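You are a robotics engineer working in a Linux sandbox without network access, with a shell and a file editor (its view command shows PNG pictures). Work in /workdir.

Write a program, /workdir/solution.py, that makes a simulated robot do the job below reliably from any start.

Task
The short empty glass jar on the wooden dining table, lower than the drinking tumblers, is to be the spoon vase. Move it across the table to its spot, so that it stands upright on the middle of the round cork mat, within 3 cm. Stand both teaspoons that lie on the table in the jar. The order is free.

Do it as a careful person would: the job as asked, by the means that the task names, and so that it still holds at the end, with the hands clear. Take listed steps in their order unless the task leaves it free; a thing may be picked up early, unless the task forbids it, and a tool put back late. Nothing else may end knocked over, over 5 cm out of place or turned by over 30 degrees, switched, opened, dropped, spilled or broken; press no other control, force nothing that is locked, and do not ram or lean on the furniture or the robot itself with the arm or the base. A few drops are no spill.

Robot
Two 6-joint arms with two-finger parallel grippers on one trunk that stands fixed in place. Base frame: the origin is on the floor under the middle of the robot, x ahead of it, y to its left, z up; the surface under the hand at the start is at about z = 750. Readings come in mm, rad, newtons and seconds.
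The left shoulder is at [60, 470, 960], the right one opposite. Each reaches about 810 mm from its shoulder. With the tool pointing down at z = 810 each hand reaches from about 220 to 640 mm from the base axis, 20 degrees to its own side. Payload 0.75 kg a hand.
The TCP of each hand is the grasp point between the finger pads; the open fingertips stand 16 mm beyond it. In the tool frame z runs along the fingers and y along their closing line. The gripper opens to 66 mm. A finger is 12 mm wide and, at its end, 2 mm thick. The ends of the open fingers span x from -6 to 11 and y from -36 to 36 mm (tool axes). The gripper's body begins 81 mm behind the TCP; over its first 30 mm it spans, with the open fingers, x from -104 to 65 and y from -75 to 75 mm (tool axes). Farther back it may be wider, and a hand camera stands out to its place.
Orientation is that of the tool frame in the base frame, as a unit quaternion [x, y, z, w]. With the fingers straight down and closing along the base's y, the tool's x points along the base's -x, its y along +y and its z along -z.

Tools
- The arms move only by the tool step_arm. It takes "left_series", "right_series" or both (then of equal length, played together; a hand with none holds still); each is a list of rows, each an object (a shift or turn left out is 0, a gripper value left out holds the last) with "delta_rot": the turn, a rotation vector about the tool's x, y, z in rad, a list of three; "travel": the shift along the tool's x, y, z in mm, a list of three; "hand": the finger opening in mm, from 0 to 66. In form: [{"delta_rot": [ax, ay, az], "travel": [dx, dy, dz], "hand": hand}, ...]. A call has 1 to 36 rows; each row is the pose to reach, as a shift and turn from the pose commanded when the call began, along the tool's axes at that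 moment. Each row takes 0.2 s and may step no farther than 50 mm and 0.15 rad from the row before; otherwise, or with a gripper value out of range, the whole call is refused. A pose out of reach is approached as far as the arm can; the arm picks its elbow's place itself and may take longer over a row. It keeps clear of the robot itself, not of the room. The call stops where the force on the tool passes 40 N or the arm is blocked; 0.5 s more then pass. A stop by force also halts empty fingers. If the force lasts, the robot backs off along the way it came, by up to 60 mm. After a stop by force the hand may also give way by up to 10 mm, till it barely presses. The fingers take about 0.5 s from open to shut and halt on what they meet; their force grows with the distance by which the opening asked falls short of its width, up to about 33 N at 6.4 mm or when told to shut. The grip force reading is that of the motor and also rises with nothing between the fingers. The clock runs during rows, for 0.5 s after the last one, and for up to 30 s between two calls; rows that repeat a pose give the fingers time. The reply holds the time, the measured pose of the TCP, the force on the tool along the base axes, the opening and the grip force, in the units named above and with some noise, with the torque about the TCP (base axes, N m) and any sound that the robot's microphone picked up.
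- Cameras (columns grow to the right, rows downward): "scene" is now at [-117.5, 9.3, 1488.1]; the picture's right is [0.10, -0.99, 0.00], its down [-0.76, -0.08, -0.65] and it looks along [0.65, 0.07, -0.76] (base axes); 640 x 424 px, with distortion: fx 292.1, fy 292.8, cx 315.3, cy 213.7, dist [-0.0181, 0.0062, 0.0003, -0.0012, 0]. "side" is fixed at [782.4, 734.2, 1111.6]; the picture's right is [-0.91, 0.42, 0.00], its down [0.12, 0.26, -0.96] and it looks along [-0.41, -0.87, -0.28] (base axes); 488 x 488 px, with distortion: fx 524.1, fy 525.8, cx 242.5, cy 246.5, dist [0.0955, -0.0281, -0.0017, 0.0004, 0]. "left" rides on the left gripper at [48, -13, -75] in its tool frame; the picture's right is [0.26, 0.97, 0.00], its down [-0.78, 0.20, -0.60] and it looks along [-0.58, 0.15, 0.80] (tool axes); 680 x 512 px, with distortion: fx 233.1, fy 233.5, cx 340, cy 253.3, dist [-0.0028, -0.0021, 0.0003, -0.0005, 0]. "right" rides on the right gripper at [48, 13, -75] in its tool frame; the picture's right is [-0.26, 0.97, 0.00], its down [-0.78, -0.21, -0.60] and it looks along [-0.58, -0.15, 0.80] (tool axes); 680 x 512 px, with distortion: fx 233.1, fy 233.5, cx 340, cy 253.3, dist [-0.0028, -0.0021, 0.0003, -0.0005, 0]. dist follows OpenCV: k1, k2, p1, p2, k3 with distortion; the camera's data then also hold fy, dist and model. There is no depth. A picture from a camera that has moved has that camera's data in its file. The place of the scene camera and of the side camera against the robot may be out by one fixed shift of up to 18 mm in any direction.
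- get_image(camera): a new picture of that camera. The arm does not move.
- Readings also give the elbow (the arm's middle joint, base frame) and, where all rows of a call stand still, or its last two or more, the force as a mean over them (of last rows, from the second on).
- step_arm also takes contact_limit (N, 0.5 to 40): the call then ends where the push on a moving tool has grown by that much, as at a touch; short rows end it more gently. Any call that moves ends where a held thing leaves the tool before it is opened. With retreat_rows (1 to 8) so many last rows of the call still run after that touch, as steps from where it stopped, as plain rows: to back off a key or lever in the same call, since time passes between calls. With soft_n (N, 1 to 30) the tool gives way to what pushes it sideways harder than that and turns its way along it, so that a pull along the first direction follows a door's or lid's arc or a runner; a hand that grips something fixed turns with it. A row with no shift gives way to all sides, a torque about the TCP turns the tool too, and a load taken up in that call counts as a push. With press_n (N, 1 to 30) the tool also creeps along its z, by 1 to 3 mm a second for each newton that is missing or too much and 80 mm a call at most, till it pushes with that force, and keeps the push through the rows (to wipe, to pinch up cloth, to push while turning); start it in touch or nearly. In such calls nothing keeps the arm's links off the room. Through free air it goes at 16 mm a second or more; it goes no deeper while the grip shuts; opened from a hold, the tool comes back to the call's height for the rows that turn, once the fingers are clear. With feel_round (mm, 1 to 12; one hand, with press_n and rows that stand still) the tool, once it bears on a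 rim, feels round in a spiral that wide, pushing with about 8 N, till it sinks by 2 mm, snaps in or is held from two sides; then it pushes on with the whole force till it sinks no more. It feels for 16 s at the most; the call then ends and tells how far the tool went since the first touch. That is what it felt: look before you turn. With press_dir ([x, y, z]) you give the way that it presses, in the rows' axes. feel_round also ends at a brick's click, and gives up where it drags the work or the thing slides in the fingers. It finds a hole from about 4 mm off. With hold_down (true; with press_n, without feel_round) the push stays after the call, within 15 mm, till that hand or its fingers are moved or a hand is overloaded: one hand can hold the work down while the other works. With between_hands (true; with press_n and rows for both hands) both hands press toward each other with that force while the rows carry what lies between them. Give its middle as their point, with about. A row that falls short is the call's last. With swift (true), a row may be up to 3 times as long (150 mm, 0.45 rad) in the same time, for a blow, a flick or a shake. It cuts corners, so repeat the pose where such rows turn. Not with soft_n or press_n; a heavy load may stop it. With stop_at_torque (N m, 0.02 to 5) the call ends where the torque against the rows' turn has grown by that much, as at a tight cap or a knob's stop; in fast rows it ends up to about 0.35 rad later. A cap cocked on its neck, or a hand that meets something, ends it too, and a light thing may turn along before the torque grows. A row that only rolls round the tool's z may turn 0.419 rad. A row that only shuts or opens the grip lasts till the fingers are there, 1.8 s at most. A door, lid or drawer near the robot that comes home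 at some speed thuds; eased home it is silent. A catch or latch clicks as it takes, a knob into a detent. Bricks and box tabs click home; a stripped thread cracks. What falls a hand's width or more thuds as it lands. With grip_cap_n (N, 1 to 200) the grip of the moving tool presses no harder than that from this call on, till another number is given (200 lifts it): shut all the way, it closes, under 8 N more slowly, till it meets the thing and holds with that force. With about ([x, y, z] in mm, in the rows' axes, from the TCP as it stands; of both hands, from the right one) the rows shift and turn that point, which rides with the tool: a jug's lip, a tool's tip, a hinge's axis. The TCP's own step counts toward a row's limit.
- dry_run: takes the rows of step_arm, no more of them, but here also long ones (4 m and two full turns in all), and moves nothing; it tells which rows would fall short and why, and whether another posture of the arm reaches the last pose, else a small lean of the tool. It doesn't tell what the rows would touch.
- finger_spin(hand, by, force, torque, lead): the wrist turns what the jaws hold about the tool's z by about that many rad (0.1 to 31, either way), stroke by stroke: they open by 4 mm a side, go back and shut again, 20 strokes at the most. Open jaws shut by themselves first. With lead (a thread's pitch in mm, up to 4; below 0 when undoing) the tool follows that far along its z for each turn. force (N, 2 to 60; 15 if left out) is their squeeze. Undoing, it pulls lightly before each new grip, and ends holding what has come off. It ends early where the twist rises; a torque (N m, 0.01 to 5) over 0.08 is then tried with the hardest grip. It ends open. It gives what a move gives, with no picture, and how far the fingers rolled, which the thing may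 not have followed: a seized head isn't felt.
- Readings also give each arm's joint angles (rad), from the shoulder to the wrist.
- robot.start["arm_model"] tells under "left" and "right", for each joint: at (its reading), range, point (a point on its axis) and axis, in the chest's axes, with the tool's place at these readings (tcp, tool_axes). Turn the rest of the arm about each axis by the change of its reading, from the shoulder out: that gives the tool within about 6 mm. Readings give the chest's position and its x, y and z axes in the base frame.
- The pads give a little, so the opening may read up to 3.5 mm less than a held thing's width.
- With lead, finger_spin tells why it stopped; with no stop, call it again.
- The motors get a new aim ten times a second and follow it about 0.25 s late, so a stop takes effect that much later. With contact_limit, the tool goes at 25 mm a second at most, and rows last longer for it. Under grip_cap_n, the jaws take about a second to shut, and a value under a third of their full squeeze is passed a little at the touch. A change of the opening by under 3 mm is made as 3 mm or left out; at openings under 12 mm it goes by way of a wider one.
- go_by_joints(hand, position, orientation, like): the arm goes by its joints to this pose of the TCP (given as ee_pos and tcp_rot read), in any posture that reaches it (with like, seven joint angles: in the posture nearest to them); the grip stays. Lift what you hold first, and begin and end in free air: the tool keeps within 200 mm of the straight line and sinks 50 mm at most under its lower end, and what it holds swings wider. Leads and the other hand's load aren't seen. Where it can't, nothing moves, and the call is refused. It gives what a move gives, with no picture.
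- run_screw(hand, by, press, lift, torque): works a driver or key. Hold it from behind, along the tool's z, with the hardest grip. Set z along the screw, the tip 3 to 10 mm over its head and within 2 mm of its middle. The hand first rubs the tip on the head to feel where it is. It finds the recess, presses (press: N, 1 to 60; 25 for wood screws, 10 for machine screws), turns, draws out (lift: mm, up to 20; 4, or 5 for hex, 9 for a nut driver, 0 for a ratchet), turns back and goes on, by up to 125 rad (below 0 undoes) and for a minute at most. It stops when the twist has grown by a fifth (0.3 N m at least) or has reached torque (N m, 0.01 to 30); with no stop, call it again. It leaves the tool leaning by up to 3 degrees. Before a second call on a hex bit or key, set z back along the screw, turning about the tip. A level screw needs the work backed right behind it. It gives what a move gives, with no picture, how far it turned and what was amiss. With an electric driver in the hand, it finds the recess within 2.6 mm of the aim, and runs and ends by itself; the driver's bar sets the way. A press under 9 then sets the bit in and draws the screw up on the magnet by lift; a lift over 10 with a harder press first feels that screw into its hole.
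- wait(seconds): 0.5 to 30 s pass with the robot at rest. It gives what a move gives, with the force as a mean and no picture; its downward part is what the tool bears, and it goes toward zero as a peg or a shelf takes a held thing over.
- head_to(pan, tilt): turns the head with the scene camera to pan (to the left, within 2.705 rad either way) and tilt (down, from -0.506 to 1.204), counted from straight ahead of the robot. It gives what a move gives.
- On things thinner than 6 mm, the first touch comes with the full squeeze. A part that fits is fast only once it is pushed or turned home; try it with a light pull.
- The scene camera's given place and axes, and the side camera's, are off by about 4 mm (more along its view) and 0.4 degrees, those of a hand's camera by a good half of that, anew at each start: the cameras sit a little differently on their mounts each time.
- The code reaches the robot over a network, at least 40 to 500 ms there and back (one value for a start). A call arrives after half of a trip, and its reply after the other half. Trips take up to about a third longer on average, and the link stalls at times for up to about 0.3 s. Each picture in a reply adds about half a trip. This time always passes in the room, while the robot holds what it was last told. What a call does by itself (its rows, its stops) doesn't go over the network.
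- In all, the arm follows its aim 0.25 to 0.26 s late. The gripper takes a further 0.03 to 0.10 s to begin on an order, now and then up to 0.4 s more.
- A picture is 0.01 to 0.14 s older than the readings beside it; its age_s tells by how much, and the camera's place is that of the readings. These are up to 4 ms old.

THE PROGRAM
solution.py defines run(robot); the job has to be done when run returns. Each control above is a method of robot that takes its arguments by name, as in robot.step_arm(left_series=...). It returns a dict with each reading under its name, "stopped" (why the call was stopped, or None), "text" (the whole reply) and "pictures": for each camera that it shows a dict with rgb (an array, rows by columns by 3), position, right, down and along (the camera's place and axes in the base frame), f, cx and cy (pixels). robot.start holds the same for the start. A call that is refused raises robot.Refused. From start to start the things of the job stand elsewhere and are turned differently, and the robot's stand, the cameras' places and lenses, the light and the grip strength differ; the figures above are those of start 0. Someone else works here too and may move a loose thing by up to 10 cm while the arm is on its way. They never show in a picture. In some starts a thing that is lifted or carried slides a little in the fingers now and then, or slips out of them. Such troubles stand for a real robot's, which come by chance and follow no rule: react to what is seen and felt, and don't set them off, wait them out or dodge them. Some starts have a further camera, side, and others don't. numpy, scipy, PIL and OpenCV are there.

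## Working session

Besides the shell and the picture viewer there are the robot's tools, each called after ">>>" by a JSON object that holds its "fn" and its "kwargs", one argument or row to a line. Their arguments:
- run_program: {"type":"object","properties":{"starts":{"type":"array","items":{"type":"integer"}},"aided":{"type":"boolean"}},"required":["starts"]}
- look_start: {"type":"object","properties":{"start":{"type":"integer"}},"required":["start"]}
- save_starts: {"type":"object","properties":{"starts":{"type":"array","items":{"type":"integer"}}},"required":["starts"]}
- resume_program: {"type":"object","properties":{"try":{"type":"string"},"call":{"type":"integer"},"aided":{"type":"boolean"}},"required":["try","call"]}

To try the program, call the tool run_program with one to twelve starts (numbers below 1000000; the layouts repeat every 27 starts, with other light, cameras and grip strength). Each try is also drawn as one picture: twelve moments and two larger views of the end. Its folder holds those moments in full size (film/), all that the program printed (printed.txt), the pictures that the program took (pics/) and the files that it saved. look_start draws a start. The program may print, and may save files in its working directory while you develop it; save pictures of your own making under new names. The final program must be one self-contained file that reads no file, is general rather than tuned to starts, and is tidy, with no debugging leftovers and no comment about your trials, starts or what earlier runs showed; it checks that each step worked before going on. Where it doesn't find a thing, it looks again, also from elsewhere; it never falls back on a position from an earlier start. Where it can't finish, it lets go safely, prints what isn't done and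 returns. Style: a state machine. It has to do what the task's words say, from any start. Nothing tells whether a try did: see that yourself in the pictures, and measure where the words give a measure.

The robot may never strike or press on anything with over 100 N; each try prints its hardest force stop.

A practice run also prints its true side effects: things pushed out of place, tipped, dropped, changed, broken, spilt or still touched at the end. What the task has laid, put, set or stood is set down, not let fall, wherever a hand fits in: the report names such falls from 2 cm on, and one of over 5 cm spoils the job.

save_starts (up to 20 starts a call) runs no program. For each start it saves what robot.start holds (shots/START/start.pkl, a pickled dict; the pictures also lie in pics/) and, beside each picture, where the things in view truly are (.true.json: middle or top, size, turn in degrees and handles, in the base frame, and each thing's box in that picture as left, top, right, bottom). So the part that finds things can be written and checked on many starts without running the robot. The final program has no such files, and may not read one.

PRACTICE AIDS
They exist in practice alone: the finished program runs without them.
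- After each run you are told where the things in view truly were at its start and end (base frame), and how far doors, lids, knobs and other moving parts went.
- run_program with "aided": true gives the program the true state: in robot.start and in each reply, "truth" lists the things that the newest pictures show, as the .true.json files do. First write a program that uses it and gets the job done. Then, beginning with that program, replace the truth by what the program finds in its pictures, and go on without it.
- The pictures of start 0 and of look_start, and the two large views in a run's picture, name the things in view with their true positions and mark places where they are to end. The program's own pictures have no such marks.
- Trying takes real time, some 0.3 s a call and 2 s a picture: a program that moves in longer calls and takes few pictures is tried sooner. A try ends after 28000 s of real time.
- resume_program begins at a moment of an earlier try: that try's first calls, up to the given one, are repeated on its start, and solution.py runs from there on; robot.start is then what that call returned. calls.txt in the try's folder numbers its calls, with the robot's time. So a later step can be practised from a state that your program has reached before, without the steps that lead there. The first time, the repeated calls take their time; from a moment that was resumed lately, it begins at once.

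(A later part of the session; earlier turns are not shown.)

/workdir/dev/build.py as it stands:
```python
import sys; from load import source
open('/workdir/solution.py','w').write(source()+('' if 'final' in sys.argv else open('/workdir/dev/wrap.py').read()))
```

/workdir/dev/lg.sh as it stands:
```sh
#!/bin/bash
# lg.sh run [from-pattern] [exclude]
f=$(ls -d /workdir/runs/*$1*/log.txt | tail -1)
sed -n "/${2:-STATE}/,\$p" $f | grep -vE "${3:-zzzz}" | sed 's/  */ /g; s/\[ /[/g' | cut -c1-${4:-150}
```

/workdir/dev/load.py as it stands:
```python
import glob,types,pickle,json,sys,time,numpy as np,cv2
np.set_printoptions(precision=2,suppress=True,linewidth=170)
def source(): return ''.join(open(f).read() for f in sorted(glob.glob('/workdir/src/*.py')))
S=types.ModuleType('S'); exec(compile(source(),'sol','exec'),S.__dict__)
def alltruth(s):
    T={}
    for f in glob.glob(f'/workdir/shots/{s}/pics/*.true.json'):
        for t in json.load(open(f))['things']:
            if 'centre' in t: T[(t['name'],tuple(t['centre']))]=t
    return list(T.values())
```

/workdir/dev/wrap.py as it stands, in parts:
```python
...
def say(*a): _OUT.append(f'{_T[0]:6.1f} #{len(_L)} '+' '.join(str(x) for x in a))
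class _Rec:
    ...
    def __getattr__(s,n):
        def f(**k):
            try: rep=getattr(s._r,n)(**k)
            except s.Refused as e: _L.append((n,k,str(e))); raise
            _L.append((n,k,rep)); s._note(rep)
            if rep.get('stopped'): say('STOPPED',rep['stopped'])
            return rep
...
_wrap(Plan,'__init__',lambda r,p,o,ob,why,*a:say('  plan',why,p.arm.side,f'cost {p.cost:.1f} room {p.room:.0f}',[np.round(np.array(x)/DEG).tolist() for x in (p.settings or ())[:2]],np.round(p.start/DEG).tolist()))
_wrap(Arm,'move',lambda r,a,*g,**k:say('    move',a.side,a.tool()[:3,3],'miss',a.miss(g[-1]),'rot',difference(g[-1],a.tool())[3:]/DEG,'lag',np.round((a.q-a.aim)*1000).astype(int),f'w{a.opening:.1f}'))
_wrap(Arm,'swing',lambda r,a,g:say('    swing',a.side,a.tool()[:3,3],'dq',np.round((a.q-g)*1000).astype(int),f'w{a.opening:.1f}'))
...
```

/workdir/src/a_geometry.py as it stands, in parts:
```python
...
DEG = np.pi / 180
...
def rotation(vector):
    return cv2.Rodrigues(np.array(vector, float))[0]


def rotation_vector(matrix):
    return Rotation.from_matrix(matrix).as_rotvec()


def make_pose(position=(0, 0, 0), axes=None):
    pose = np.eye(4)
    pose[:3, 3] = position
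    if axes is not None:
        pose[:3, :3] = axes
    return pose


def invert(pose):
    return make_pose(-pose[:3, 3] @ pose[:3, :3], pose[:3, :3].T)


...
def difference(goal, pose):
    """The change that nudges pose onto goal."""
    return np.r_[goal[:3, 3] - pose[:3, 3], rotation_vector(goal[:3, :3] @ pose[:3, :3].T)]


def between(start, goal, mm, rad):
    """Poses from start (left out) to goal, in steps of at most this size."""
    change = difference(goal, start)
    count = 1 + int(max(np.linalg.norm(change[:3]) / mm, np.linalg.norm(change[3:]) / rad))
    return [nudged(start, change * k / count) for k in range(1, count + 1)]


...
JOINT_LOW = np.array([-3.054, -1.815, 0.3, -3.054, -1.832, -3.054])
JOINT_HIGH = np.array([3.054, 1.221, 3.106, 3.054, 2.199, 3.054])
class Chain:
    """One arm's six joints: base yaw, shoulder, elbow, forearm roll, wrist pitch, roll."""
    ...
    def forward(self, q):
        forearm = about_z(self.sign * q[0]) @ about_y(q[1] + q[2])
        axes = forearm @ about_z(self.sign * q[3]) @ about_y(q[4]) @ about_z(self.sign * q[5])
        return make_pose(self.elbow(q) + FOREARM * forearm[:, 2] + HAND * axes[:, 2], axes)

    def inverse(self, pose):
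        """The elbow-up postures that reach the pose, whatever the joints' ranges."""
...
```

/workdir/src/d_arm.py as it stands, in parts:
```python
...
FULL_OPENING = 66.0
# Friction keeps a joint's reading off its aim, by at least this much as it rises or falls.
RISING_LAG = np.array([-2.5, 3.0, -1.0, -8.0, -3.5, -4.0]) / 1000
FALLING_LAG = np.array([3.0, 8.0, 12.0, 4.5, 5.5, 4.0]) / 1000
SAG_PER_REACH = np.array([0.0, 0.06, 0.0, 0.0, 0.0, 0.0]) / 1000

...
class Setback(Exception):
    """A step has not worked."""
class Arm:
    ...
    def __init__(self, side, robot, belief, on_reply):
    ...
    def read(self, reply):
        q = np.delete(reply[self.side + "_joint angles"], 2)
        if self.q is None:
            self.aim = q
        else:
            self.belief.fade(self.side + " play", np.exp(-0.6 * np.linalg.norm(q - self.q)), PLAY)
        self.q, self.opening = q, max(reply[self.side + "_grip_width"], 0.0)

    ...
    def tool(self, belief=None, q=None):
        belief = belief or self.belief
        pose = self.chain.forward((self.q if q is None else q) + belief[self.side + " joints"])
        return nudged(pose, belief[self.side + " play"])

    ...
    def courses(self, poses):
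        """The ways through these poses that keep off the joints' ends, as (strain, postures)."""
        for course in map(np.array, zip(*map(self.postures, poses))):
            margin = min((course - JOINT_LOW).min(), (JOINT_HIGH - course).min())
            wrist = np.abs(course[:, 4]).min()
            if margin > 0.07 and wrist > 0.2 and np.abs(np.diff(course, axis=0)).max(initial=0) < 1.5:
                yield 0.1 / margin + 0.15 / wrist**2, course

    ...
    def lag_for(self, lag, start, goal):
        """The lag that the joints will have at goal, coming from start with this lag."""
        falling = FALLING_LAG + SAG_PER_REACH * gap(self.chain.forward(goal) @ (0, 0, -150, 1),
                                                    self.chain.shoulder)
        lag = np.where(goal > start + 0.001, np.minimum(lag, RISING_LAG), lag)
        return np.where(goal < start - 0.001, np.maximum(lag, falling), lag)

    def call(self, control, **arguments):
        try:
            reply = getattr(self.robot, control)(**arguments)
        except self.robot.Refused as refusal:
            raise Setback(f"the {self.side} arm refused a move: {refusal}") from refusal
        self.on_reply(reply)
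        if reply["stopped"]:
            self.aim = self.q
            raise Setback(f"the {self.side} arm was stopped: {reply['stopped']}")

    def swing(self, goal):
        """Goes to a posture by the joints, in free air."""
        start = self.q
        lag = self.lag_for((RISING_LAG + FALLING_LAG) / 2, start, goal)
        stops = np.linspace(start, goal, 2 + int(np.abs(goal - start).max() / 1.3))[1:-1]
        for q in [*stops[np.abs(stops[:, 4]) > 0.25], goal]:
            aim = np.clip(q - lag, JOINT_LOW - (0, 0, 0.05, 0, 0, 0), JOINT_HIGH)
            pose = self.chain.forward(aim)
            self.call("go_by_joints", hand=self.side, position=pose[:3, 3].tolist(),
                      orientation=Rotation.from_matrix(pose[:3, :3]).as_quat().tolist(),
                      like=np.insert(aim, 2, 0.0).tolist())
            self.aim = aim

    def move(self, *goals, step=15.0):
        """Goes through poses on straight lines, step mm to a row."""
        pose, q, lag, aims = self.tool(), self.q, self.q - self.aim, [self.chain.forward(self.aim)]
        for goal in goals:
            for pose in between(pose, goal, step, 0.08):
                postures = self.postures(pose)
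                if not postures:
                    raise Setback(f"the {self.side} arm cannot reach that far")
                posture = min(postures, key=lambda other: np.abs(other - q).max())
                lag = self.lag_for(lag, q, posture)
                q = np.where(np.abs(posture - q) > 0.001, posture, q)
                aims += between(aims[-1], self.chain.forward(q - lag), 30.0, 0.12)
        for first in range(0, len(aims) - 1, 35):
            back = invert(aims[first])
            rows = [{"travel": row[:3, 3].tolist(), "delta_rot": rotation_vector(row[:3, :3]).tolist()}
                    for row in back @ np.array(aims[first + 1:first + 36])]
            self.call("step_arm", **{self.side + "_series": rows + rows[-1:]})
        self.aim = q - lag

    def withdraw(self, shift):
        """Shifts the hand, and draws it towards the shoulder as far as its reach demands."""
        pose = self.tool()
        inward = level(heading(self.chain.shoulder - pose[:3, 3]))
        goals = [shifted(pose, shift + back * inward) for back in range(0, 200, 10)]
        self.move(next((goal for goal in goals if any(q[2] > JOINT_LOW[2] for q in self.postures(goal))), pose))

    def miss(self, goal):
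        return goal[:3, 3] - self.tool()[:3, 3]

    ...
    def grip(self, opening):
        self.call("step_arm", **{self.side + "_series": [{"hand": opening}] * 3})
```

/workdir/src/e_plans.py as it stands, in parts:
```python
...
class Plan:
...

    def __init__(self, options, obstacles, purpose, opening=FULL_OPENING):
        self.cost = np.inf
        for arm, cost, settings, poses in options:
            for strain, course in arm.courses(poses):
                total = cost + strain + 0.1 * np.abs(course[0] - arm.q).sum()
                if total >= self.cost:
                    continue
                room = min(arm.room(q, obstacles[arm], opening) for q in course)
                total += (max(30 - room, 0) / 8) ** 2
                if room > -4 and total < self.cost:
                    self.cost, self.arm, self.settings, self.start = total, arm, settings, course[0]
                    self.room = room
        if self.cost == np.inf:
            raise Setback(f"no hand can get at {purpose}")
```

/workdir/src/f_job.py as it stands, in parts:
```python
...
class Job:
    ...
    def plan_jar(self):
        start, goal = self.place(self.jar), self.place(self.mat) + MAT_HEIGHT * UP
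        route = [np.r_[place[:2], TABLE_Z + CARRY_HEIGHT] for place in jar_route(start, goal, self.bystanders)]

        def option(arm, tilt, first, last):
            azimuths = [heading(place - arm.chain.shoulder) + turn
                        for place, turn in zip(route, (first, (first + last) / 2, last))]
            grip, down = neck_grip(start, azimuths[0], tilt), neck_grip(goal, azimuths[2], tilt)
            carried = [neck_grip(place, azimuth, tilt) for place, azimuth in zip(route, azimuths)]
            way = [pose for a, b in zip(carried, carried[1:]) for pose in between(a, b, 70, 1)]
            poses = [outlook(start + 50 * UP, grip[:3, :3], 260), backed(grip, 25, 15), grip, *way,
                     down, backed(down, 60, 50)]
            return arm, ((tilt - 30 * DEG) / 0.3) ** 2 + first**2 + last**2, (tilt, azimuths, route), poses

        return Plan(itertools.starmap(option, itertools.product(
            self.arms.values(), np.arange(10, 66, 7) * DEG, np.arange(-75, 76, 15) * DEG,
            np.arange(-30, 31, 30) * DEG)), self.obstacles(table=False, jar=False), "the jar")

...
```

```bash
cd /workdir; dev/lg.sh 007_start1 "STATE carry_jar" "search|track" | head -70;  python3 - <<'E'
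import sys; sys.path.insert(0,'dev')
from load import *
st,L=pickle.load(open('runs/007_start1/log.pkl','rb'))
for i,(n,k,r) in enumerate(L):
    if isinstance(r,str): print(i+1,n,np.round(k['position']),np.degrees(k['like']).round(),np.degrees(L[i-1][2].get('left_joint angles',[0])).round())
    elif n=='step_arm' and 'right_series' in k and 40<i<62: print(i+1,r['right_contact_force'],end=' ')
E
```

```text
 58.6 #45 STATE carry_jar
 60.1 #46 move right [658. -271.3 868.5] miss [2. 0.9 6.4] rot [0.7 -0.7 -0.3] lag [4 56 15 -5 1 -3] w56.4
 61.1 #47 move right [661.1 -270.7 875.4] miss [-1. 0.3 -0.5] rot [-0.5 0.1 0.3] lag [1 57 14 1 2 -5] w56.4
 63.9 #48 move right [548.6 -174. 878. ] miss [0. -0.8 -3.1] rot [0.2 0.3 0. ] lag [1 53 -2 -10 8 8] w56.4
 66.8 #49 move right [595.8 -41.1 867.2] miss [1.4 1.9 7.7] rot [0.7 -0.6 -0.2] lag [-3 10 20 3 -2 -8] w56.4
 68.0 #50 move right [596.5 -37.1 872.4] miss [0.6 -2. 2.5] rot [-0.6 -0.5 0. ] lag [-3 52 14 6 4 -9] w56.4
 68.0 #50 STATE set_jar
 69.2 #51 move right [597.2 -39.9 859.2] miss [0.8 1.5 7.5] rot [0.5 -0.4 -0. ] lag [-3 9 9 4 -1 -10] w56.4
 70.5 #52 move right [595.4 -39.5 858.2] miss [2.6 1.1 8.6] rot [0.2 -1.2 0.3] lag [-3 52 19 -1 0 -4] w56.4
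 71.5 #53 move right [599.8 -38.7 865.8] miss [-1.8 0.2 1. ] rot [0.1 0.4 0.1] lag [-3 58 13 -1 3 5] w56.4
 72.5 #54 STOPPED stopped in row 2 (right hand): the force on the tool passed its limit at 40 N (the readings are from after the stop); the commanded 
 72.5 #54 SETBACK the right arm was stopped: stopped in row 2 (right hand): the force on the tool passed its limit at 40 N (the readings are from afte
 72.5 #54 STATE let_go
 75.2 #56 move right [599.1 -39.2 862.7] miss [0.1 -0.1 -4. ] rot [-0. -0. 0.] lag [0 -2 -9 1 16 2] w56.4
 75.2 #56 touch True [0.1 -0.1 -8. ]
 76.6 #57 grip right 66.0 66.0
 77.8 #58 STOPPED stopped in row 3 (right hand): the force on the tool passed its limit at 40 N (the readings are from after the stop); the commanded 
 77.8 #58 SETBACK the right arm was stopped: stopped in row 3 (right hand): the force on the tool passed its limit at 40 N (the readings are from afte
 77.8 #58 STATE let_go
 80.7 #60 grip right 66.0 66.0
 82.3 #61 move right [587.9 -47.8 906.1] miss [-0.5 -0.3 -1.6] rot [-0.4 0.5 0.1] lag [0 36 13 0 -20 2] w66.0
 84.3 #62 move right [567.3 -64.4 976.1] miss [2. 1.9 0.2] rot [0.4 -0.4 -0.1] lag [0 36 10 0 -15 0] w66.0
 84.3 #62 STATE survey
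 87.6 #64 swing right [252.6 -659. 999.9] dq [5 5 -3 6 0 -1] w66.0
 88.7 #66 STATE approach_spoon
 88.7 #66 plan the spoon left cost 2.1 room 178 [16.0, 0.0] [19.0, 56.0, 28.0, 18.0, 89.0, 110.0]
 95.7 #68 swing left [606. 224.6 915.6] dq [-2 3 12 5 2 -4] w66.0
 96.9 #69 grip left 66.0 66.0
 96.9 #70 plan the spoon left cost 1.4 room 177 [16.0, 0.0] [20.0, 55.0, 30.0, 19.0, 88.0, 110.0]
 96.9 #70 STATE grip_spoon
 99.3 #71 grip left 40.0 40.1
 101.7 #72 move left [604.5 214.8 820.5] miss [1.5 0.5 5.2] rot [0.3 -0.3 0.2] lag [-4 7 9 0 -4 -4] w40.1
 103.4 #74 move left [602.7 217.5 786.1] miss [1.3 -0.4 3.6] rot [0.2 -0.3 0.2] lag [2 7 5 -3 2 -4] w40.1
 104.5 #75 move left [602.4 218.5 786.3] miss [1.6 -1.4 3.3] rot [-0.5 -0.4 0.1] lag [-2 46 16 -1 -2 -3] w40.1
 105.5 #76 move left [604.6 216. 790.7] miss [-0.6 1.1 -1.1] rot [0.2 0.1 -0. ] lag [-2 47 11 -5 7 -3] w40.1
 107.4 #78 move left [602.9 216.5 770.8] miss [0.6 0.6 2.9] rot [0.2 -0.3 -0. ] lag [-2 10 -4 0 7 3] w40.1
 108.5 #79 move left [603.1 216.7 766.2] miss [0.4 0.3 0.6] rot [0.2 0.1 0.3] lag [-2 3 -1 8 4 -4] w40.6
 109.5 #80 move left [603.6 216.6 766.6] miss [-0.1 0.4 -4.3] rot [0.2 0.1 -0.1] lag [-2 -7 17 10 7 -3] w40.8
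 109.5 #80 touch True [-0.1 0.4 -0.8]
 110.9 #81 grip left 0.0 13.4
 113.0 #82 move left [604.9 218.1 828.8] miss [0.6 -2. 8.3] rot [-0.5 -0.6 -0.2] lag [-2 58 8 0 -3 0] w13.4
 113.0 #82 STATE carry_spoon
 114.2 #83 grip right 66.0 66.0
 114.2 #83 plan a place to look from right cost 0.8 room 188 [] [13.0, 45.0, 43.0, 45.0, 84.0, -79.0]
 117.3 #85 swing right [599.1 -203.1 1011.5] dq [-1 -5 15 -3 1 0] w66.0
 117.3 #86 plan the jar's mouth left cost 2.5 room 79 [-55.0, 12.0] [40.0, 54.0, 30.0, -153.0, -39.0, 152.0]
 118.8 #87 swing left [604.8 219.3 893.8] dq [0 0 25 -4 -18 -2] w13.4
 120.8 #89 SETBACK the left arm refused a move: it found no way there; nothing moved
 120.8 #89 STATE let_go
 124.6 #91 swing left [605.4 216.1 915.5] dq [-1 -19 10 2 -6 0] w13.2
 125.6 #92 swing left [605.1 215.4 835.6] dq [-1 3 0 7 -3 -6] w13.2
 127.3 #93 move left [604.5 215.1 785.2] miss [1. 1. 1.9] rot [0.1 -0.3 0.2] lag [-2 8 -5 -4 9 1] w13.2
 128.3 #94 move left [604. 216.4 775.4] miss [1.5 -0.3 5.8] rot [-0.2 -0.2 -0. ] lag [-2 9 2 4 0 0] w13.2
 129.3 #95 move left [605.2 215. 769.4] miss [0.3 1.1 2. ] rot [0.2 0. -0. ] lag [-2 6 14 -4 0 2] w13.2
 130.4 #96 move left [606.9 215.3 767. ] miss [-1.4 0.8 -1.6] rot [0.1 0.6 0.3] lag [-2 0 14 3 0 -2] w13.2
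 131.4 #97 move left [607. 214.4 766.6] miss [-1.5 1.6 -3.6] rot [0.3 0.3 -0. ] lag [-2 -2 6 -6 -1 -2] w13.2
 131.4 #97 touch True [-1.5 1.6 0.4]
 132.8 #98 grip left 40.0 39.8
 134.5 #99 move left [605.4 224.8 792.3] miss [1.9 -2.5 6.5] rot [-0.5 -0.8 -0.1] lag [1 54 -2 0 2 -1] w40.3
 136.5 #100 move left [603.6 239.1 867.3] miss [0.8 -1.4 0.1] rot [-0.3 -0.1 -0.3] lag [3 48 23 0 -7 1] w40.3
 136.5 #100 cpu 11.32986958
42 [4.5, 0.8, -5.3] 43 [15.2, 4.2, -6.9] 44 [10.8, 3.4, -5.7] 45 [5.8, 1.2, -0.1] 46 [-0.7, 0.2, -11.3] 47 [13.3, 4.9, -7.7] 48 [17.6, 9.6, -4.3] 49 [-27.0, -23.1, -2.6] 50 [18.4, 15.5, -4.6] 51 [0.6, -0.7, 3.0] 52 [-4.9, -3.1, -9.4] 53 [30.2, 24.8, -4.6] 54 [-13.6, -12.1, -2.6] 56 [-10.3, -8.3, 1.0] 57 [-3.6, -2.9, 1.4] 58 [-26.9, -21.5, -2.5] 60 [-15.0, -12.0, 0.3] 61 [28.1, 23.4, -0.5] 62 [16.3, 12.5, -0.8] 89 go_by_joints [ 593.  -50. 1026.] [  40.   54.    0.   29. -153.  -39.  153.] [ 27.  54.   0.  36. -39.  41. 124.]
```

```bash
cd /workdir; cat > dev/t_fric.py <<'E'
from load import *
def jac(c,q):
    p=c.forward(q); return np.array([S.difference(c.forward(q+e),p)/1e-5 for e in np.eye(6)*1e-5]).T
D=[]
for run in sorted(glob.glob('runs/00[6-9]*/log.pkl')+glob.glob('runs/0[1-9]*/log.pkl')):
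    st,L=pickle.load(open(run,'rb')); aim={}; 
    for n,k,r in L:
        if isinstance(r,str) or n not in('step_arm','go_by_joints'): continue
        h=k.get('hand') or ('left' if 'left_series' in k else 'right'); c=S.Chain(h); q=np.delete(r[h+'_joint angles'],2)
        if n=='go_by_joints': aim[h]=np.delete(k['like'],2)
        else:
            row=k[h+'_series'][-1]
            if 'travel' not in row: continue
            P=c.forward(aim[h])@S.make_pose(row['travel'],S.rotation(row['delta_rot'])); aim[h]=min(c.inverse(P) or [q],key=lambda x:abs(x-q).max())
        if r['stopped']: aim[h]=q; continue
        J=jac(c,q); J[:3]/=1000; tau=J.T@np.r_[r[h+'_contact_force'],r[h+'_torque']]
        D.append(np.r_[q,(q-aim[h])*1000,tau,np.linalg.norm(r[h+'_contact_force']),r[h+'_grip_width']])
D=np.array(D); print(len(D))
for i in range(6):
    x,y=D[:,6+i],D[:,12+i]; p=np.polyfit(x,y,1); print(i,'tau/lag',p*[1000,1],'resid',np.std(y-np.polyval(p,x)).round(2),'tau pct',np.percentile(y,[1,10,90,99]),'lag pct',np.percentile(x,[2,15,85,98]))
for a in range(25,100,10):
    m=(np.degrees(D[:,2])>=a)&(np.degrees(D[:,2])<a+10)
    if m.any(): print('q3',a,m.sum(),'F med/max',np.median(D[m,18]).round(),D[m,18].max().round())
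E
python3 dev/t_fric.py
```

```text
119
0 tau/lag [6.78 0.05] resid 0.99 tau pct [-2.85 -0.96  0.82  3.51] lag pct [-5.28 -3.78  3.42  6.91]
1 tau/lag [47.85 -0.16] resid 2.45 tau pct [-4.22 -2.91  4.7   6.67] lag pct [-1.86  3.19 50.07 57.86]
2 tau/lag [338.76  -2.16] resid 3.11 tau pct [-6.61 -5.11  5.97  7.79] lag pct [-6.72 -3.81 17.78 26.18]
3 tau/lag [16.13 -0.05] resid 0.28 tau pct [-0.72 -0.46  0.27  0.56] lag pct [-11.01  -5.21   3.93  12.58]
4 tau/lag [102.62   0.34] resid 3.4 tau pct [-6.11 -3.77  4.52  6.33] lag pct [-13.65  -3.74   8.55  13.73]
5 tau/lag [1.53 0.  ] resid 0.05 tau pct [-0.1  -0.06  0.06  0.12] lag pct [-11.3   -7.     4.31   6.51]
q3 25 3 F med/max 33.0 33.0
q3 35 27 F med/max 23.0 40.0
q3 45 23 F med/max 12.0 32.0
q3 55 9 F med/max 11.0 26.0
q3 65 20 F med/max 20.0 26.0
q3 75 17 F med/max 18.0 24.0
q3 85 6 F med/max 19.0 21.0
q3 95 4 F med/max 17.0 18.0
```

```bash
cd /workdir; cat >> dev/t_fric.py <<'E'
print()
from scipy.optimize import least_squares
c=S.Chain('right')
A=[np.linalg.pinv(jac(c,d[:6])[:3].T/1000) for d in D]
A3=[np.linalg.inv(jac(c,d[:6])[:3,:3].T/1000) for d in D]
for nm,AA in(('pinv',A),('3',A3)):
    def f(x): return np.array([np.linalg.norm(a@(x[:6]*(d[6:12]/1000-[0,x[6],x[7],0,0,0]))[:a.shape[1]]) for a,d in zip(AA,D)])-D[:,18]
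    r=least_squares(f,[80,80,80,10,10,10,.025,.006],loss='soft_l1'); print(nm,r.x*[1,1,1,1,1,1,1000,1000],np.median(abs(r.fun)),r.fun.std())
o=np.argsort(-D[:,18])[:12]
for d in D[o]: print(np.degrees(d[:6]).round(),d[6:12].round(),d[18].round(),d[19])
E
python3 dev/t_fric.py | tail -15
```

```text
pinv [ 7.88e+02  2.23e+02  4.57e+02  4.34e+02  2.08e+02 -1.12e+09  2.52e+01  8.65e+00] 3.054213977332502 6.988007363102439
3 [    466.77     180.32     119.54    5039.1  -126964.99      10.        12.64      -9.96] 3.8220893814047017 7.492715354417441
[39. 59. 38. -5. 54.  2.] [ 3. 48. 16.  3. -2. -7.] 40.0 55.9
[39. 59. 35. -5. 56.  2.] [-3. 58. 13. -1.  3.  5.] 39.0 56.4
[40. 58. 37. -5. 56.  3.] [ -1.   1.  38.  -2. -11.  -2.] 37.0 55.9
[39. 51. 45. -5. 54.  2.] [ -0.  36.  13.   0. -20.   2.] 37.0 66.0
[39. 59. 36. -5. 57.  2.] [-3. 10. 20.  3. -2. -8.] 36.0 56.4
[39. 59. 35. -4. 57.  2.] [ 3. 11. 24. -2. -5.  6.] 35.0 55.9
[39. 54. 44. -4. 52.  3.] [ 1. 53.  2. -2. -0.  2.] 35.0 66.0
[ 19.  55.  31.  19.  87. 110.] [-4. 12. 12. -4.  5. -7.] 33.0 66.0
[ 19.  56.  28.  19.  89. 110.] [-4.  6. 24. -3. -2. -8.] 33.0 66.0
[ 19.  58.  47.  20.  67. 105.] [ 1. 54. -2. -0.  2. -1.] 32.0 40.3
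[39. 44. 48. -4. 58.  2.] [-1. 53. -2. -1.  0. -0.] 31.0 66.0
[ 20.  61.  48.  21.  63. 104.] [-2. -7. 17. 10.  7. -3.] 31.0 40.8
```

```bash
cd /workdir; python3 - <<'E'
s=open('src/d_arm.py').read()
s=s.replace('''        """The ways through these poses that keep off the joints' ends, as (strain, postures)."""''','''        """The ways through these poses that keep off the joints' ends, as (strain, postures).

        A straight wrist is hard to steer, and a straight elbow makes friction read as force.
        """''')
s=s.replace("                yield 0.1 / margin + 0.15 / wrist**2, course","""                stretch = max(65 * DEG - course[:, 2].min(), 0) / (12 * DEG)
                twist = np.abs(course[:, 3]).max() / (90 * DEG)
                yield 0.1 / margin + 0.15 / wrist**2 + stretch**2 + twist**4, course""")
i=s.index("    def call(self"); j=s.index("    def withdraw")
s=s[:i]+'''    def call(self, control, **arguments):
        """False if the force reading has ended the call early."""
        try:
            reply = getattr(self.robot, control)(**arguments)
        except self.robot.Refused as refusal:
            raise Setback(f"the {self.side} arm refused a move: {refusal}") from refusal
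        self.on_reply(reply)
        if reply["stopped"]:
            self.aim = self.q
            if "force" not in reply["stopped"]:
                raise Setback(f"the {self.side} arm {reply['stopped']}")
        return not reply["stopped"]

    def swing(self, goal):
        """Goes to a posture by the joints, in free air."""
        lag = self.lag_for((RISING_LAG + FALLING_LAG) / 2, self.q, goal)
        stops = np.linspace(self.q, goal, 2 + int(np.abs(goal - self.q).max() / 1.3))[1:-1]
        for q in [*stops[np.abs(stops[:, 4]) > 0.25], goal]:
            aim = np.clip(q - lag, JOINT_LOW, JOINT_HIGH)
            pose = self.chain.forward(aim)
            if not any(self.call("go_by_joints", hand=self.side, position=pose[:3, 3].tolist(),
                                 orientation=Rotation.from_matrix(pose[:3, :3]).as_quat().tolist(),
                                 like=np.insert(aim, 2, 0.0).tolist()) for _ in range(2)):
                raise Setback(f"the {self.side} arm is held up")
            self.aim = aim

    def move(self, goal, step=15.0):
        """Goes to a pose on a straight line, step mm to a row."""
        if not any(self.try_move(goal, step) for _ in range(3)):
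            raise Setback(f"the {self.side} hand is held up")

    def try_move(self, goal, step):
        q, lag, aims = self.q, self.q - self.aim, [self.chain.forward(self.aim)]
        for pose in between(self.tool(), goal, step, 0.08):
            postures = self.postures(pose)
            if not postures:
                raise Setback(f"the {self.side} arm cannot reach that far")
            posture = min(postures, key=lambda other: np.abs(other - q).max())
            lag = self.lag_for(lag, q, posture)
            q = np.where(np.abs(posture - q) > 0.001, posture, q)
            aims += between(aims[-1], self.chain.forward(q - lag), 30.0, 0.12)
        for first in range(0, len(aims) - 1, 35):
            rows = [{"travel": row[:3, 3].tolist(), "delta_rot": rotation_vector(row[:3, :3]).tolist()}
                    for row in invert(aims[first]) @ np.array(aims[first + 1:first + 36])]
            if not self.call("step_arm", **{self.side + "_series": rows + rows[-1:]}):
                return False
        self.aim = q - lag
        return True

'''+s[j:]
s=s.replace("any(q[2] > JOINT_LOW[2] for q","any(q[2] > 30 * DEG for q")
s=s.replace('''        self.call("step_arm", **{self.side + "_series": [{"hand": opening}] * 3})''','''        rows = {self.side + "_series": [{"hand": opening}] * 3}
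        if not any(self.call("step_arm", **rows) for _ in range(3)):
            raise Setback(f"the {self.side} fingers are held up")''')
s=s.replace("SAG_PER_REACH = np.array([0.0, 0.06,","SAG_PER_REACH = np.array([0.0, 0.07,").replace("[-2.5, 3.0, -1.0, -8.0","[-2.5, 5.0, 1.0, -8.0")
open('src/d_arm.py','w').write(s)
s=open('src/e_plans.py').read()
s=s.replace("def __init__(self, options, obstacles, purpose, opening=FULL_OPENING):","def __init__(self, options, obstacles, purpose, opening=FULL_OPENING, whim=lambda: 0.0):")
s=s.replace("total = cost + strain +","total = cost + strain + whim() +")
open('src/e_plans.py','w').write(s)
s=open('src/f_job.py').read()
s=s.replace("np.arange(10, 66, 7) * DEG, np.arange(-75","np.arange(10, 74, 7) * DEG, np.arange(-75")
open('src/f_job.py','w').write(s)
s=open('dev/wrap.py').read()
s=s.replace("lambda r,a,*g,**k:say('    move',a.side,a.tool()[:3,3],'miss',a.miss(g[-1]),'rot',difference(g[-1],a.tool())[3:]/DEG,","lambda r,a,g,**k:say('    move',a.side[0],np.round(a.tool()[:3,3]).astype(int),'miss',a.miss(g),f'rot{np.linalg.norm(difference(g,a.tool())[3:])/DEG:.1f}',")
s=s.replace("say('STOPPED',rep['stopped'])","say('STOPPED',rep['stopped'][:110])")
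open('dev/wrap.py','w').write(s)
E
python3 dev/build.py; python3 dev/t_plan.py 0 14 > /tmp/o1 & python3 dev/t_plan.py 14 27 > /tmp/o2; wait; cat /tmp/o1 /tmp/o2 | grep -E "FAIL|c[7-9] |c[0-9][0-9]"
```

```text
 0 jar r c3 r99 45 55 | spoon r c1 r99 8 0 in r c4 r91 61 12 | spoon l c9 r99 -20 0 in FAIL 0.7s
 1 jar r c2 r99 38 32 | spoon r c1 r99 8 0 in r c3 r91 68 12 | spoon l c5 r99 24 4 in l c11 r99 -56 4 0.7s
 3 jar r c2 r99 24 52 | spoon r c27 r10 -36 8 in r c8 r15 43 20 | spoon l c2 r99 8 0 in l c3 r85 -38 8 0.9s
 4 jar r c1 r78 24 43 | spoon r c8 r18 -16 4 in r c1 r47 42 12 | spoon l c1 r80 8 0 in l c4 r91 -78 12 0.9s
 6 jar r c2 r99 24 47 | spoon r c8 r10 8 0 in r c2 r91 27 12 | spoon l c5 r21 24 -4 in l c3 r99 -71 12 0.8s
 8 jar r c1 r99 31 26 | spoon r c1 r99 8 0 in r c3 r85 27 8 | spoon l c8 r99 -16 0 in l c1 r47 -46 12 0.7s
19 jar r c3 r59 38 58 | spoon r c1 r99 8 0 in r c3 r66 65 12 | spoon l c5 r99 -8 0 in l c7 r50 -45 4 0.8s
20 jar r c6 r99 45 64 | spoon r c19 r49 -36 0 in FAIL | spoon l c3 r99 -8 0 in l c2 r61 -41 12 0.7s
26 jar r c1 r30 24 31 | spoon r c12 r25 -28 0 in r c2 r32 53 16 | spoon l c2 r99 4 0 in l c2 r83 -41 12 0.8s
```

>>> {"fn": "run_program", "kwargs": {
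  "starts": [1,5],
  "aided": true
}}

```text
start 1: the program ran to its end; ended at 251 s after 188 calls; force stops 0; side effects: none; picture: runs/008_start1/film.png
truly, at the start (base frame, mm): empty jelly jar middle [661.0, -281.0, 794.0], turned -63.0 degrees; cork trivet middle [598.0, -49.0, 756.0], turned -17.0 degrees; teaspoon middle [607.0, 146.0, 753.0], turned -89.0 degrees; teaspoon middle [464.0, -160.0, 753.0], turned 88.0 degrees
truly, at the end (base frame, mm): empty jelly jar middle [601.0, -49.0, 806.0], turned -72.0 degrees; cork trivet middle [598.0, -49.0, 756.0], turned -17.0 degrees; teaspoon middle [611.0, -48.0, 829.0], turned 160.0 degrees; teaspoon middle [596.0, -41.0, 830.0], turned -95.0 degrees; napkin middle [460.0, -550.0, 752.0], its own corners [[536.0, -627.0, 751.0], [537.0, -620.0, 752.0], [531.0, -622.0, 753.0], [530.0, -623.0, 754.0]], 26% lying open
Setback: the jar does not show where it was.
Setback: the right arm stopped in row 7 (right hand): the held thing left the tool; the commanded pose is now the measured one.
The jar is on the mat, with both teaspoons.

start 5: the program ran to its end; ended at 215 s after 162 calls; force stops 0; side effects: none; picture: runs/008_start5/film.png
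truly, at the start (base frame, mm): empty jelly jar middle [651.0, -299.0, 794.0], turned -141.0 degrees; cork trivet middle [485.0, 5.0, 756.0], turned -109.0 degrees; teaspoon middle [531.0, 247.0, 753.0], turned -161.0 degrees; teaspoon middle [449.0, -218.0, 753.0], turned 116.0 degrees; napkin middle [360.0, -550.0, 752.0], its own corners [[436.0, -627.0, 751.0], [437.0, -620.0, 752.0], [431.0, -622.0, 753.0], [430.0, -623.0, 754.0]], 26% lying open; fork middle [500.0, -530.0, 752.0], turned 90.0 degrees
truly, at the end (base frame, mm): empty jelly jar middle [487.0, 5.0, 806.0], turned -109.0 degrees; cork trivet middle [485.0, 5.0, 756.0], turned -109.0 degrees; teaspoon middle [538.0, 242.0, 753.0], turned -163.0 degrees; teaspoon middle [449.0, -218.0, 753.0], turned 116.0 degrees; tumbler middle [760.0, 30.0, 808.0], turned 90.0 degrees; pepper shaker middle [765.0, -210.0, 792.0], turned 90.0 degrees; salt shaker middle [765.0, -270.0, 792.0], turned 90.0 degrees; napkin middle [950.0, 130.0, 752.0], its own corners [[1026.0, 53.0, 751.0], [1027.0, 60.0, 752.0], [1021.0, 58.0, 753.0], [1020.0, 57.0, 754.0]], 26% lying open; tumbler middle [780.0, -370.0, 808.0], turned 90.0 degrees
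Setback: the left arm refused a move: it found no way there; nothing moved.
Setback: the left arm refused a move: it found no way there; nothing moved.
Setback: the left arm refused a move: it found no way there; nothing moved.
Not done: 2 of the teaspoons not seen in the jar
```

View /workdir/runs/008_start1/film.png

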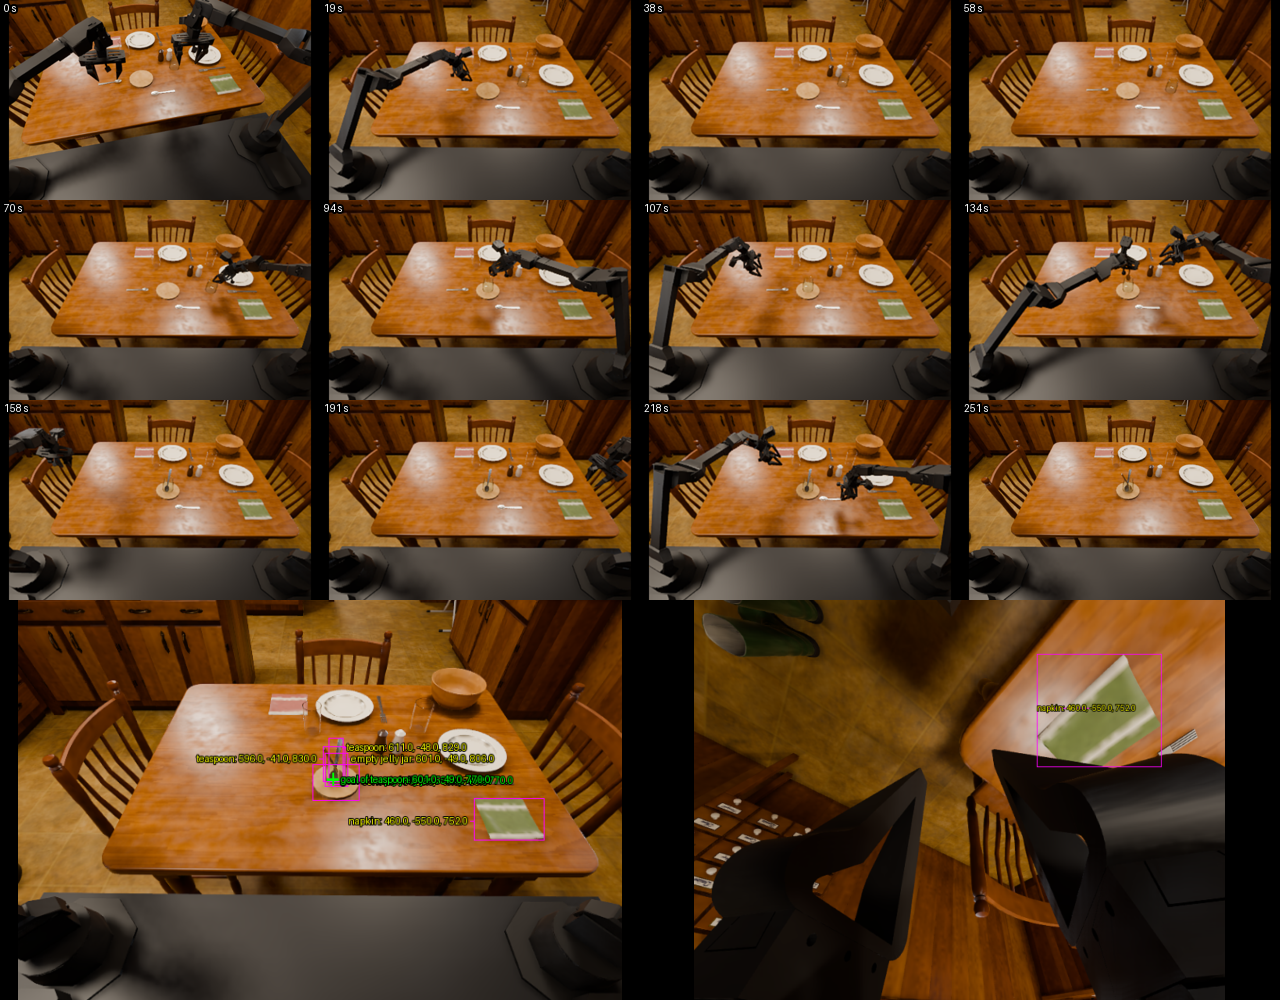

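```bash
cd /workdir; dev/lg.sh 008_start1 "STATE carry_spoon" "swing|grip |scene (shaker|tumbler|mat)" 170 | head -90; cat > dev/refused.py <<'E'
from load import *
st,L=pickle.load(open(glob.glob(f'runs/*{sys.argv[1]}*/log.pkl')[0],'rb')); last=st
for i,(n,k,r) in enumerate(L):
    if isinstance(r,str):
        h=k.get('hand','left'); o='left' if h=='right' else 'right'
        print(i+1,n,h,np.round(last[h+'_ee_pos']),np.degrees(last[h+'_joint angles']).round(),'->',np.round(k.get('position',0)),np.degrees(k.get('like',0)).round(),'other',np.round(last[o+'_ee_pos']),r[:60])
    elif 'left_ee_pos' in r: last=r
E
python3 dev/refused.py 008_start5
```

```text
 121.6 #89 STATE carry_spoon
 122.8 #90 plan a place to look from right cost 1.2 room 194 [] [15.0, 31.0, 68.0, 45.0, 68.0, -79.0]
 124.8 #92 search right jar 0.67@599,-42 0.21@604,-13 0.17@595,-73
 124.8 #92 track right jar True q0.88 v1.00 at [600. -39.2 806.1] err [-1. 9.8 0.1] 
 124.8 #92 plan the jar's mouth left cost 9.9 room 77 [-31.0, 4.0] [47.0, 47.0, 43.0, -24.0, 29.0, 31.0]
 129.4 #95 STATE stand_spoon
 130.4 #96 move l [593 -36 1025] miss [-1.3 1.5 -0.4] rot0.4 lag [-2 15 4 8 6 -7] w13.4
 130.4 #97 search right jar 0.69@599,-41 0.19@592,-61 0.19@592,-61
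 130.4 #97 track right jar True q0.88 v1.00 at [599.9 -39.3 806.1] err [-1.1 9.7 0.1] 
 130.4 #97 track right spoon True q0.68 v1.00 at [599.2 -37.7 967.2] err [0.2 13.3 3.2] inhand [-2.9 0.2 -2.5 3.6 -2. 1.3]
 132.4 #98 move l [593 -37 989] miss [0.4 -0.2 4. ] rot0.6 lag [-1 11 7 10 7 -9] w13.4
 133.7 #99 move l [593 -37 986] miss [0.5 0.2 7.7] rot0.7 lag [4 59 4 7 8 -5] w13.4
 134.7 #100 move l [594 -36 997] miss [-0.8 -0.3 -3.4] rot0.5 lag [3 57 8 -4 7 4] w13.4
 134.7 #101 search right jar 0.64@600,-40 0.17@592,-61 0.17@592,-61
 134.7 #101 track right jar True q0.94 v1.00 at [599.9 -39.3 806.1] err [-1.1 9.7 0.1] 
 134.7 #101 track right spoon True q0.80 v1.00 at [598.7 -36.3 938.1] err [0.7 14.7 4.1] inhand [-3. 0.4 -3. 5.5 -1.9 2.2]
 136.5 #102 move l [592 -37 988] miss [0.9 -0.4 5.3] rot0.9 lag [-1 11 10 8 8 -3] w13.4
 137.7 #103 move l [593 -36 985] miss [-0. -1.3 7.7] rot0.9 lag [2 54 15 0 5 4] w13.4
 138.8 #104 move l [593 -36 989] miss [0.3 -1. 4.5] rot0.7 lag [0 54 24 4 -6 -3] w13.4
 139.8 #105 move l [595 -36 999] miss [-1.6 -1.5 -6.2] rot0.6 lag [-5 52 12 8 3 -5] w13.4
 142.2 #106 move l [590 -37 946] miss [1.5 0.7 4.8] rot0.4 lag [-3 8 8 8 2 -5] w13.4
 143.5 #107 move l [592 -34 947] miss [-0.8 -2.4 4.3] rot0.8 lag [0 53 17 15 -1 -10] w13.4
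 144.5 #108 move l [592 -36 953] miss [-0.9 0.2 -1.4] rot0.5 lag [-2 55 13 0 6 -1] w13.4
 147.2 #110 move l [586 -33 902] miss [-0.8 0.2 0.2] rot0.2 lag [-4 7 -4 17 4 -20] w13.4
 150.3 #113 move l [566 -24 917] miss [0.4 -0.3 4.1] rot0.5 lag [-5 52 5 5 -5 -3] w40.3
 152.1 #114 move l [530 -8 971] miss [0.8 0.6 0.6] rot0.3 lag [-2 53 0 -11 -1 13] w40.3
 152.1 #115 plan a place to look from left cost 1.5 room 122 [] [43.0, 25.0, 71.0, 3.0, 41.0, -0.0]
 154.3 #117 STATE survey
 161.0 #122 search scene jar 0.78@598,-39 0.18@575,-52 0.18@575,-52
 161.0 #122 track scene jar True q0.91 v1.00 at [599.7 -39.2 806.1] err [-1.3 9.8 0.1] 
 161.0 #122 search scene spoon 0.81@465,-153 0.55@759,-55 0.49@500,-545
 161.0 #122 track scene spoon True q0.94 v1.00 at [465.6 -152.4 753.5] err [1.6 7.6 0.5] yaw 0.5 
 161.0 #122 STATE approach_spoon
 161.0 #122 plan the spoon right cost 0.9 room 103 [8.0, 0.0] [32.0, 26.0, 79.0, 3.0, 73.0, 123.0]
 167.7 #126 search right spoon 0.72@465,-152 0.18@505,-263 0.17@460,-281
 167.7 #126 track right spoon True q0.94 v1.00 at [465.5 -152.4 753.5] err [1.5 7.6 0.5] yaw 0.8 
 167.7 #126 plan the spoon right cost 0.4 room 102 [8.0, 0.0] [32.0, 26.0, 79.0, 3.0, 73.0, 122.0]
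 167.7 #126 STATE grip_spoon
 172.6 #128 move r [465 -209 826] miss [-0.3 -1.8 -0.3] rot0.3 lag [4 6 -4 -3 7 2] w40.1
 172.6 #129 track right spoon True q1.00 v0.69 at [465.2 -152.2 753.5] err [1.2 7.8 0.5] yaw 0.8 
 174.3 #130 move r [463 -210 790] miss [1. -0.6 0.2] rot0.3 lag [-2 3 2 -3 1 6] w40.1
 174.3 #131 track right spoon True q1.00 v0.58 at [465.2 -152. 753.5] err [1.2 8. 0.5] yaw 0.7 
 175.8 #132 move r [465 -210 773] miss [-0.6 -0.5 0.4] rot0.3 lag [-2 4 12 -1 0 2] w40.1
 176.8 #133 move r [465 -210 770] miss [-0.8 -0.4 -0.7] rot0.2 lag [-2 2 12 6 3 -5] w40.1
 177.8 #134 move r [465 -210 767] miss [-1.1 -0.4 -0.7] rot0.3 lag [-2 1 12 6 2 -7] w40.3
 178.9 #135 move r [466 -210 767] miss [-1.7 -0.7 -4.5] rot0.4 lag [-2 -7 10 6 9 -9] w40.8
 178.9 #135 touch True [-1.7 -0.7 -1.6]
 182.8 #137 STOPPED stopped in row 7 (right hand): the held thing left the tool; the commanded pose is now the measured one
 182.8 #137 SETBACK the right arm stopped in row 7 (right hand): the held thing left the tool; the commanded pose is now the measured one
 182.8 #137 STATE let_go
 187.7 #140 move r [467 -213 875] miss [-2. -0.2 -7.4] rot1.0 lag [2 26 11 2 -4 -5] w40.1
 189.7 #141 move r [468 -220 960] miss [-1.3 0.6 -7.9] rot1.3 lag [1 23 15 4 -12 -1] w40.1
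 189.7 #141 STATE survey
 194.2 #145 search scene jar 0.76@599,-39 0.20@575,-52 0.20@575,-52
 194.2 #145 track scene jar True q0.94 v1.00 at [599.5 -39.2 806.1] err [-1.5 9.8 0.1] 
 194.2 #145 search scene spoon 0.81@465,-166 0.55@759,-55 0.49@499,-545
 194.2 #145 track scene spoon True q0.94 v1.00 at [465.5 -165.3 753.5] err [1.5 8.7 0.5] yaw 0.3 
 194.2 #145 STATE approach_spoon
 194.2 #145 plan the spoon right cost 0.9 room 112 [8.0, 0.0] [31.0, 25.0, 81.0, 3.0, 72.0, 120.0]
 201.0 #149 search right spoon 0.77@465,-165 0.16@504,-266
 201.0 #149 track right spoon True q0.97 v1.00 at [465.5 -165.4 753.5] err [1.5 8.6 0.5] yaw 0.8 
 201.0 #149 plan the spoon right cost 0.4 room 112 [8.0, 0.0] [31.0, 25.0, 81.0, 3.0, 72.0, 120.0]
 201.0 #149 STATE grip_spoon
 205.6 #151 move r [466 -223 828] miss [-0.7 -1.1 -2.1] rot0.4 lag [2 2 -1 -2 6 5] w40.1
 205.6 #152 track right spoon True q1.00 v0.72 at [465.4 -165.4 753.5] err [1.4 8.6 0.5] yaw 0.8 
 207.3 #153 move r [464 -223 790] miss [0.9 -0.4 0.1] rot0.5 lag [-4 -1 5 2 0 2] w40.1
 207.3 #154 track right spoon True q1.00 v0.58 at [465.3 -165.2 753.5] err [1.3 8.8 0.5] yaw 0.8 
 209.0 #155 move r [464 -224 771] miss [1.3 0.4 2.5] rot0.4 lag [-2 3 13 2 6 3] w40.1
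 210.1 #156 move r [465 -222 767] miss [-0. -1.3 -0. ] rot0.2 lag [4 5 9 -4 8 3] w40.1
 211.1 #157 move r [467 -222 767] miss [-1.7 -1.9 -4.1] rot0.5 lag [6 -2 -3 6 9 1] w40.8
 211.1 #157 touch True [-1.7 -1.9 -1.6]
 214.6 #159 move r [467 -224 835] miss [-1. 3.1 2.1] rot0.3 lag [1 43 14 7 -5 -16] w13.4
 214.6 #159 STATE carry_spoon
 216.2 #160 plan a place to look from left cost 1.6 room 135 [] [22.0, 36.0, 59.0, 50.0, 60.0, -72.0]
 218.4 #162 search left jar 0.62@600,-37 0.26@610,-79 0.22@619,5
 218.4 #162 track left jar True q0.85 v1.00 at [599.1 -38.9 806.1] err [-1.9 10.1 0.1] 
 218.4 #162 plan the jar's mouth right cost 3.2 room 76 [63.0, 12.0] [31.0, 40.0, 62.0, 67.0, 33.0, -79.0]
 224.8 #166 STATE stand_spoon
 225.8 #167 move r [603 -32 1019] miss [-0.7 -0.7 1.2] rot0.4 lag [-3 9 13 -8 -2 2] w12.5
 225.8 #168 search left jar 0.67@598,-36 0.13@590,-47 0.13@590,-47
 225.8 #168 track left jar True q0.85 v1.00 at [598.9 -38.7 806.2] err [-2.1 10.3 0.2] 
 225.8 #168 track left spoon True q0.72 v1.00 at [605.4 -33.2 966.3] err [-2.6 3.8 -5.7] inhand [-5.3 -0.6 -1.6 2.6 -4.5 -2. ]
 227.8 #169 move r [606 -31 984] miss [0.3 1. 2.7] rot0.3 lag [2 5 18 1 -5 -4] w12.5
 227.8 #170 search left jar 0.60@598,-36 0.12@577,-61 0.12@577,-61
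 227.8 #170 track left jar True q0.85 v1.00 at [598.6 -38.8 806.2] err [-2.4 10.2 0.2] 
 227.8 #170 track left spoon True q0.76 v1.00 MOVED at [602.8 -19.7 940.2] err [-1.2 18.3 6.2] inhand [-20.1 4.7 6.2 5. -6.9 4.5]
 229.6 #171 move r [603 -41 978] miss [-0.4 0.4 -1. ] rot0.6 lag [1 51 8 -11 5 10] w12.5
 231.8 #172 move r [601 -41 935] miss [0.4 -1.2 -0.1] rot0.3 lag [1 8 -4 -8 10 11] w12.5
 234.3 #174 move r [599 -49 887] miss [-0.8 0.2 -1.1] rot0.4 lag [4 2 -2 -7 2 9] w12.5
 237.3 #177 move r [591 -70 899] miss [-0.2 0.3 2.1] rot0.4 lag [3 51 -2 -13 -5 12] w39.6
79 go_by_joints left [ 639.  214. 1098.] [ 30.  21.   0.  78. -53.  24.  76.] -> [ 401.  103. 1257.] [  39.   -9.    0.   97. -109.  -22.  111.] other [ 494. -162. 1028.] it found no way there; nothing moved
115 go_by_joints left [ 642.  214. 1099.] [ 30.  21.   0.  78. -53.  24.  76.] -> [ 401.  103. 1257.] [  39.   -9.    0.   97. -109.  -22.  111.] other [ 494. -162. 1028.] it found no way there; nothing moved
153 go_by_joints left [ 640.  212. 1100.] [ 30.  21.   0.  78. -54.  24.  76.] -> [ 401.  103. 1257.] [  39.   -9.    0.   97. -109.  -22.  111.] other [ 494. -163. 1029.] it found no way there; nothing moved
```

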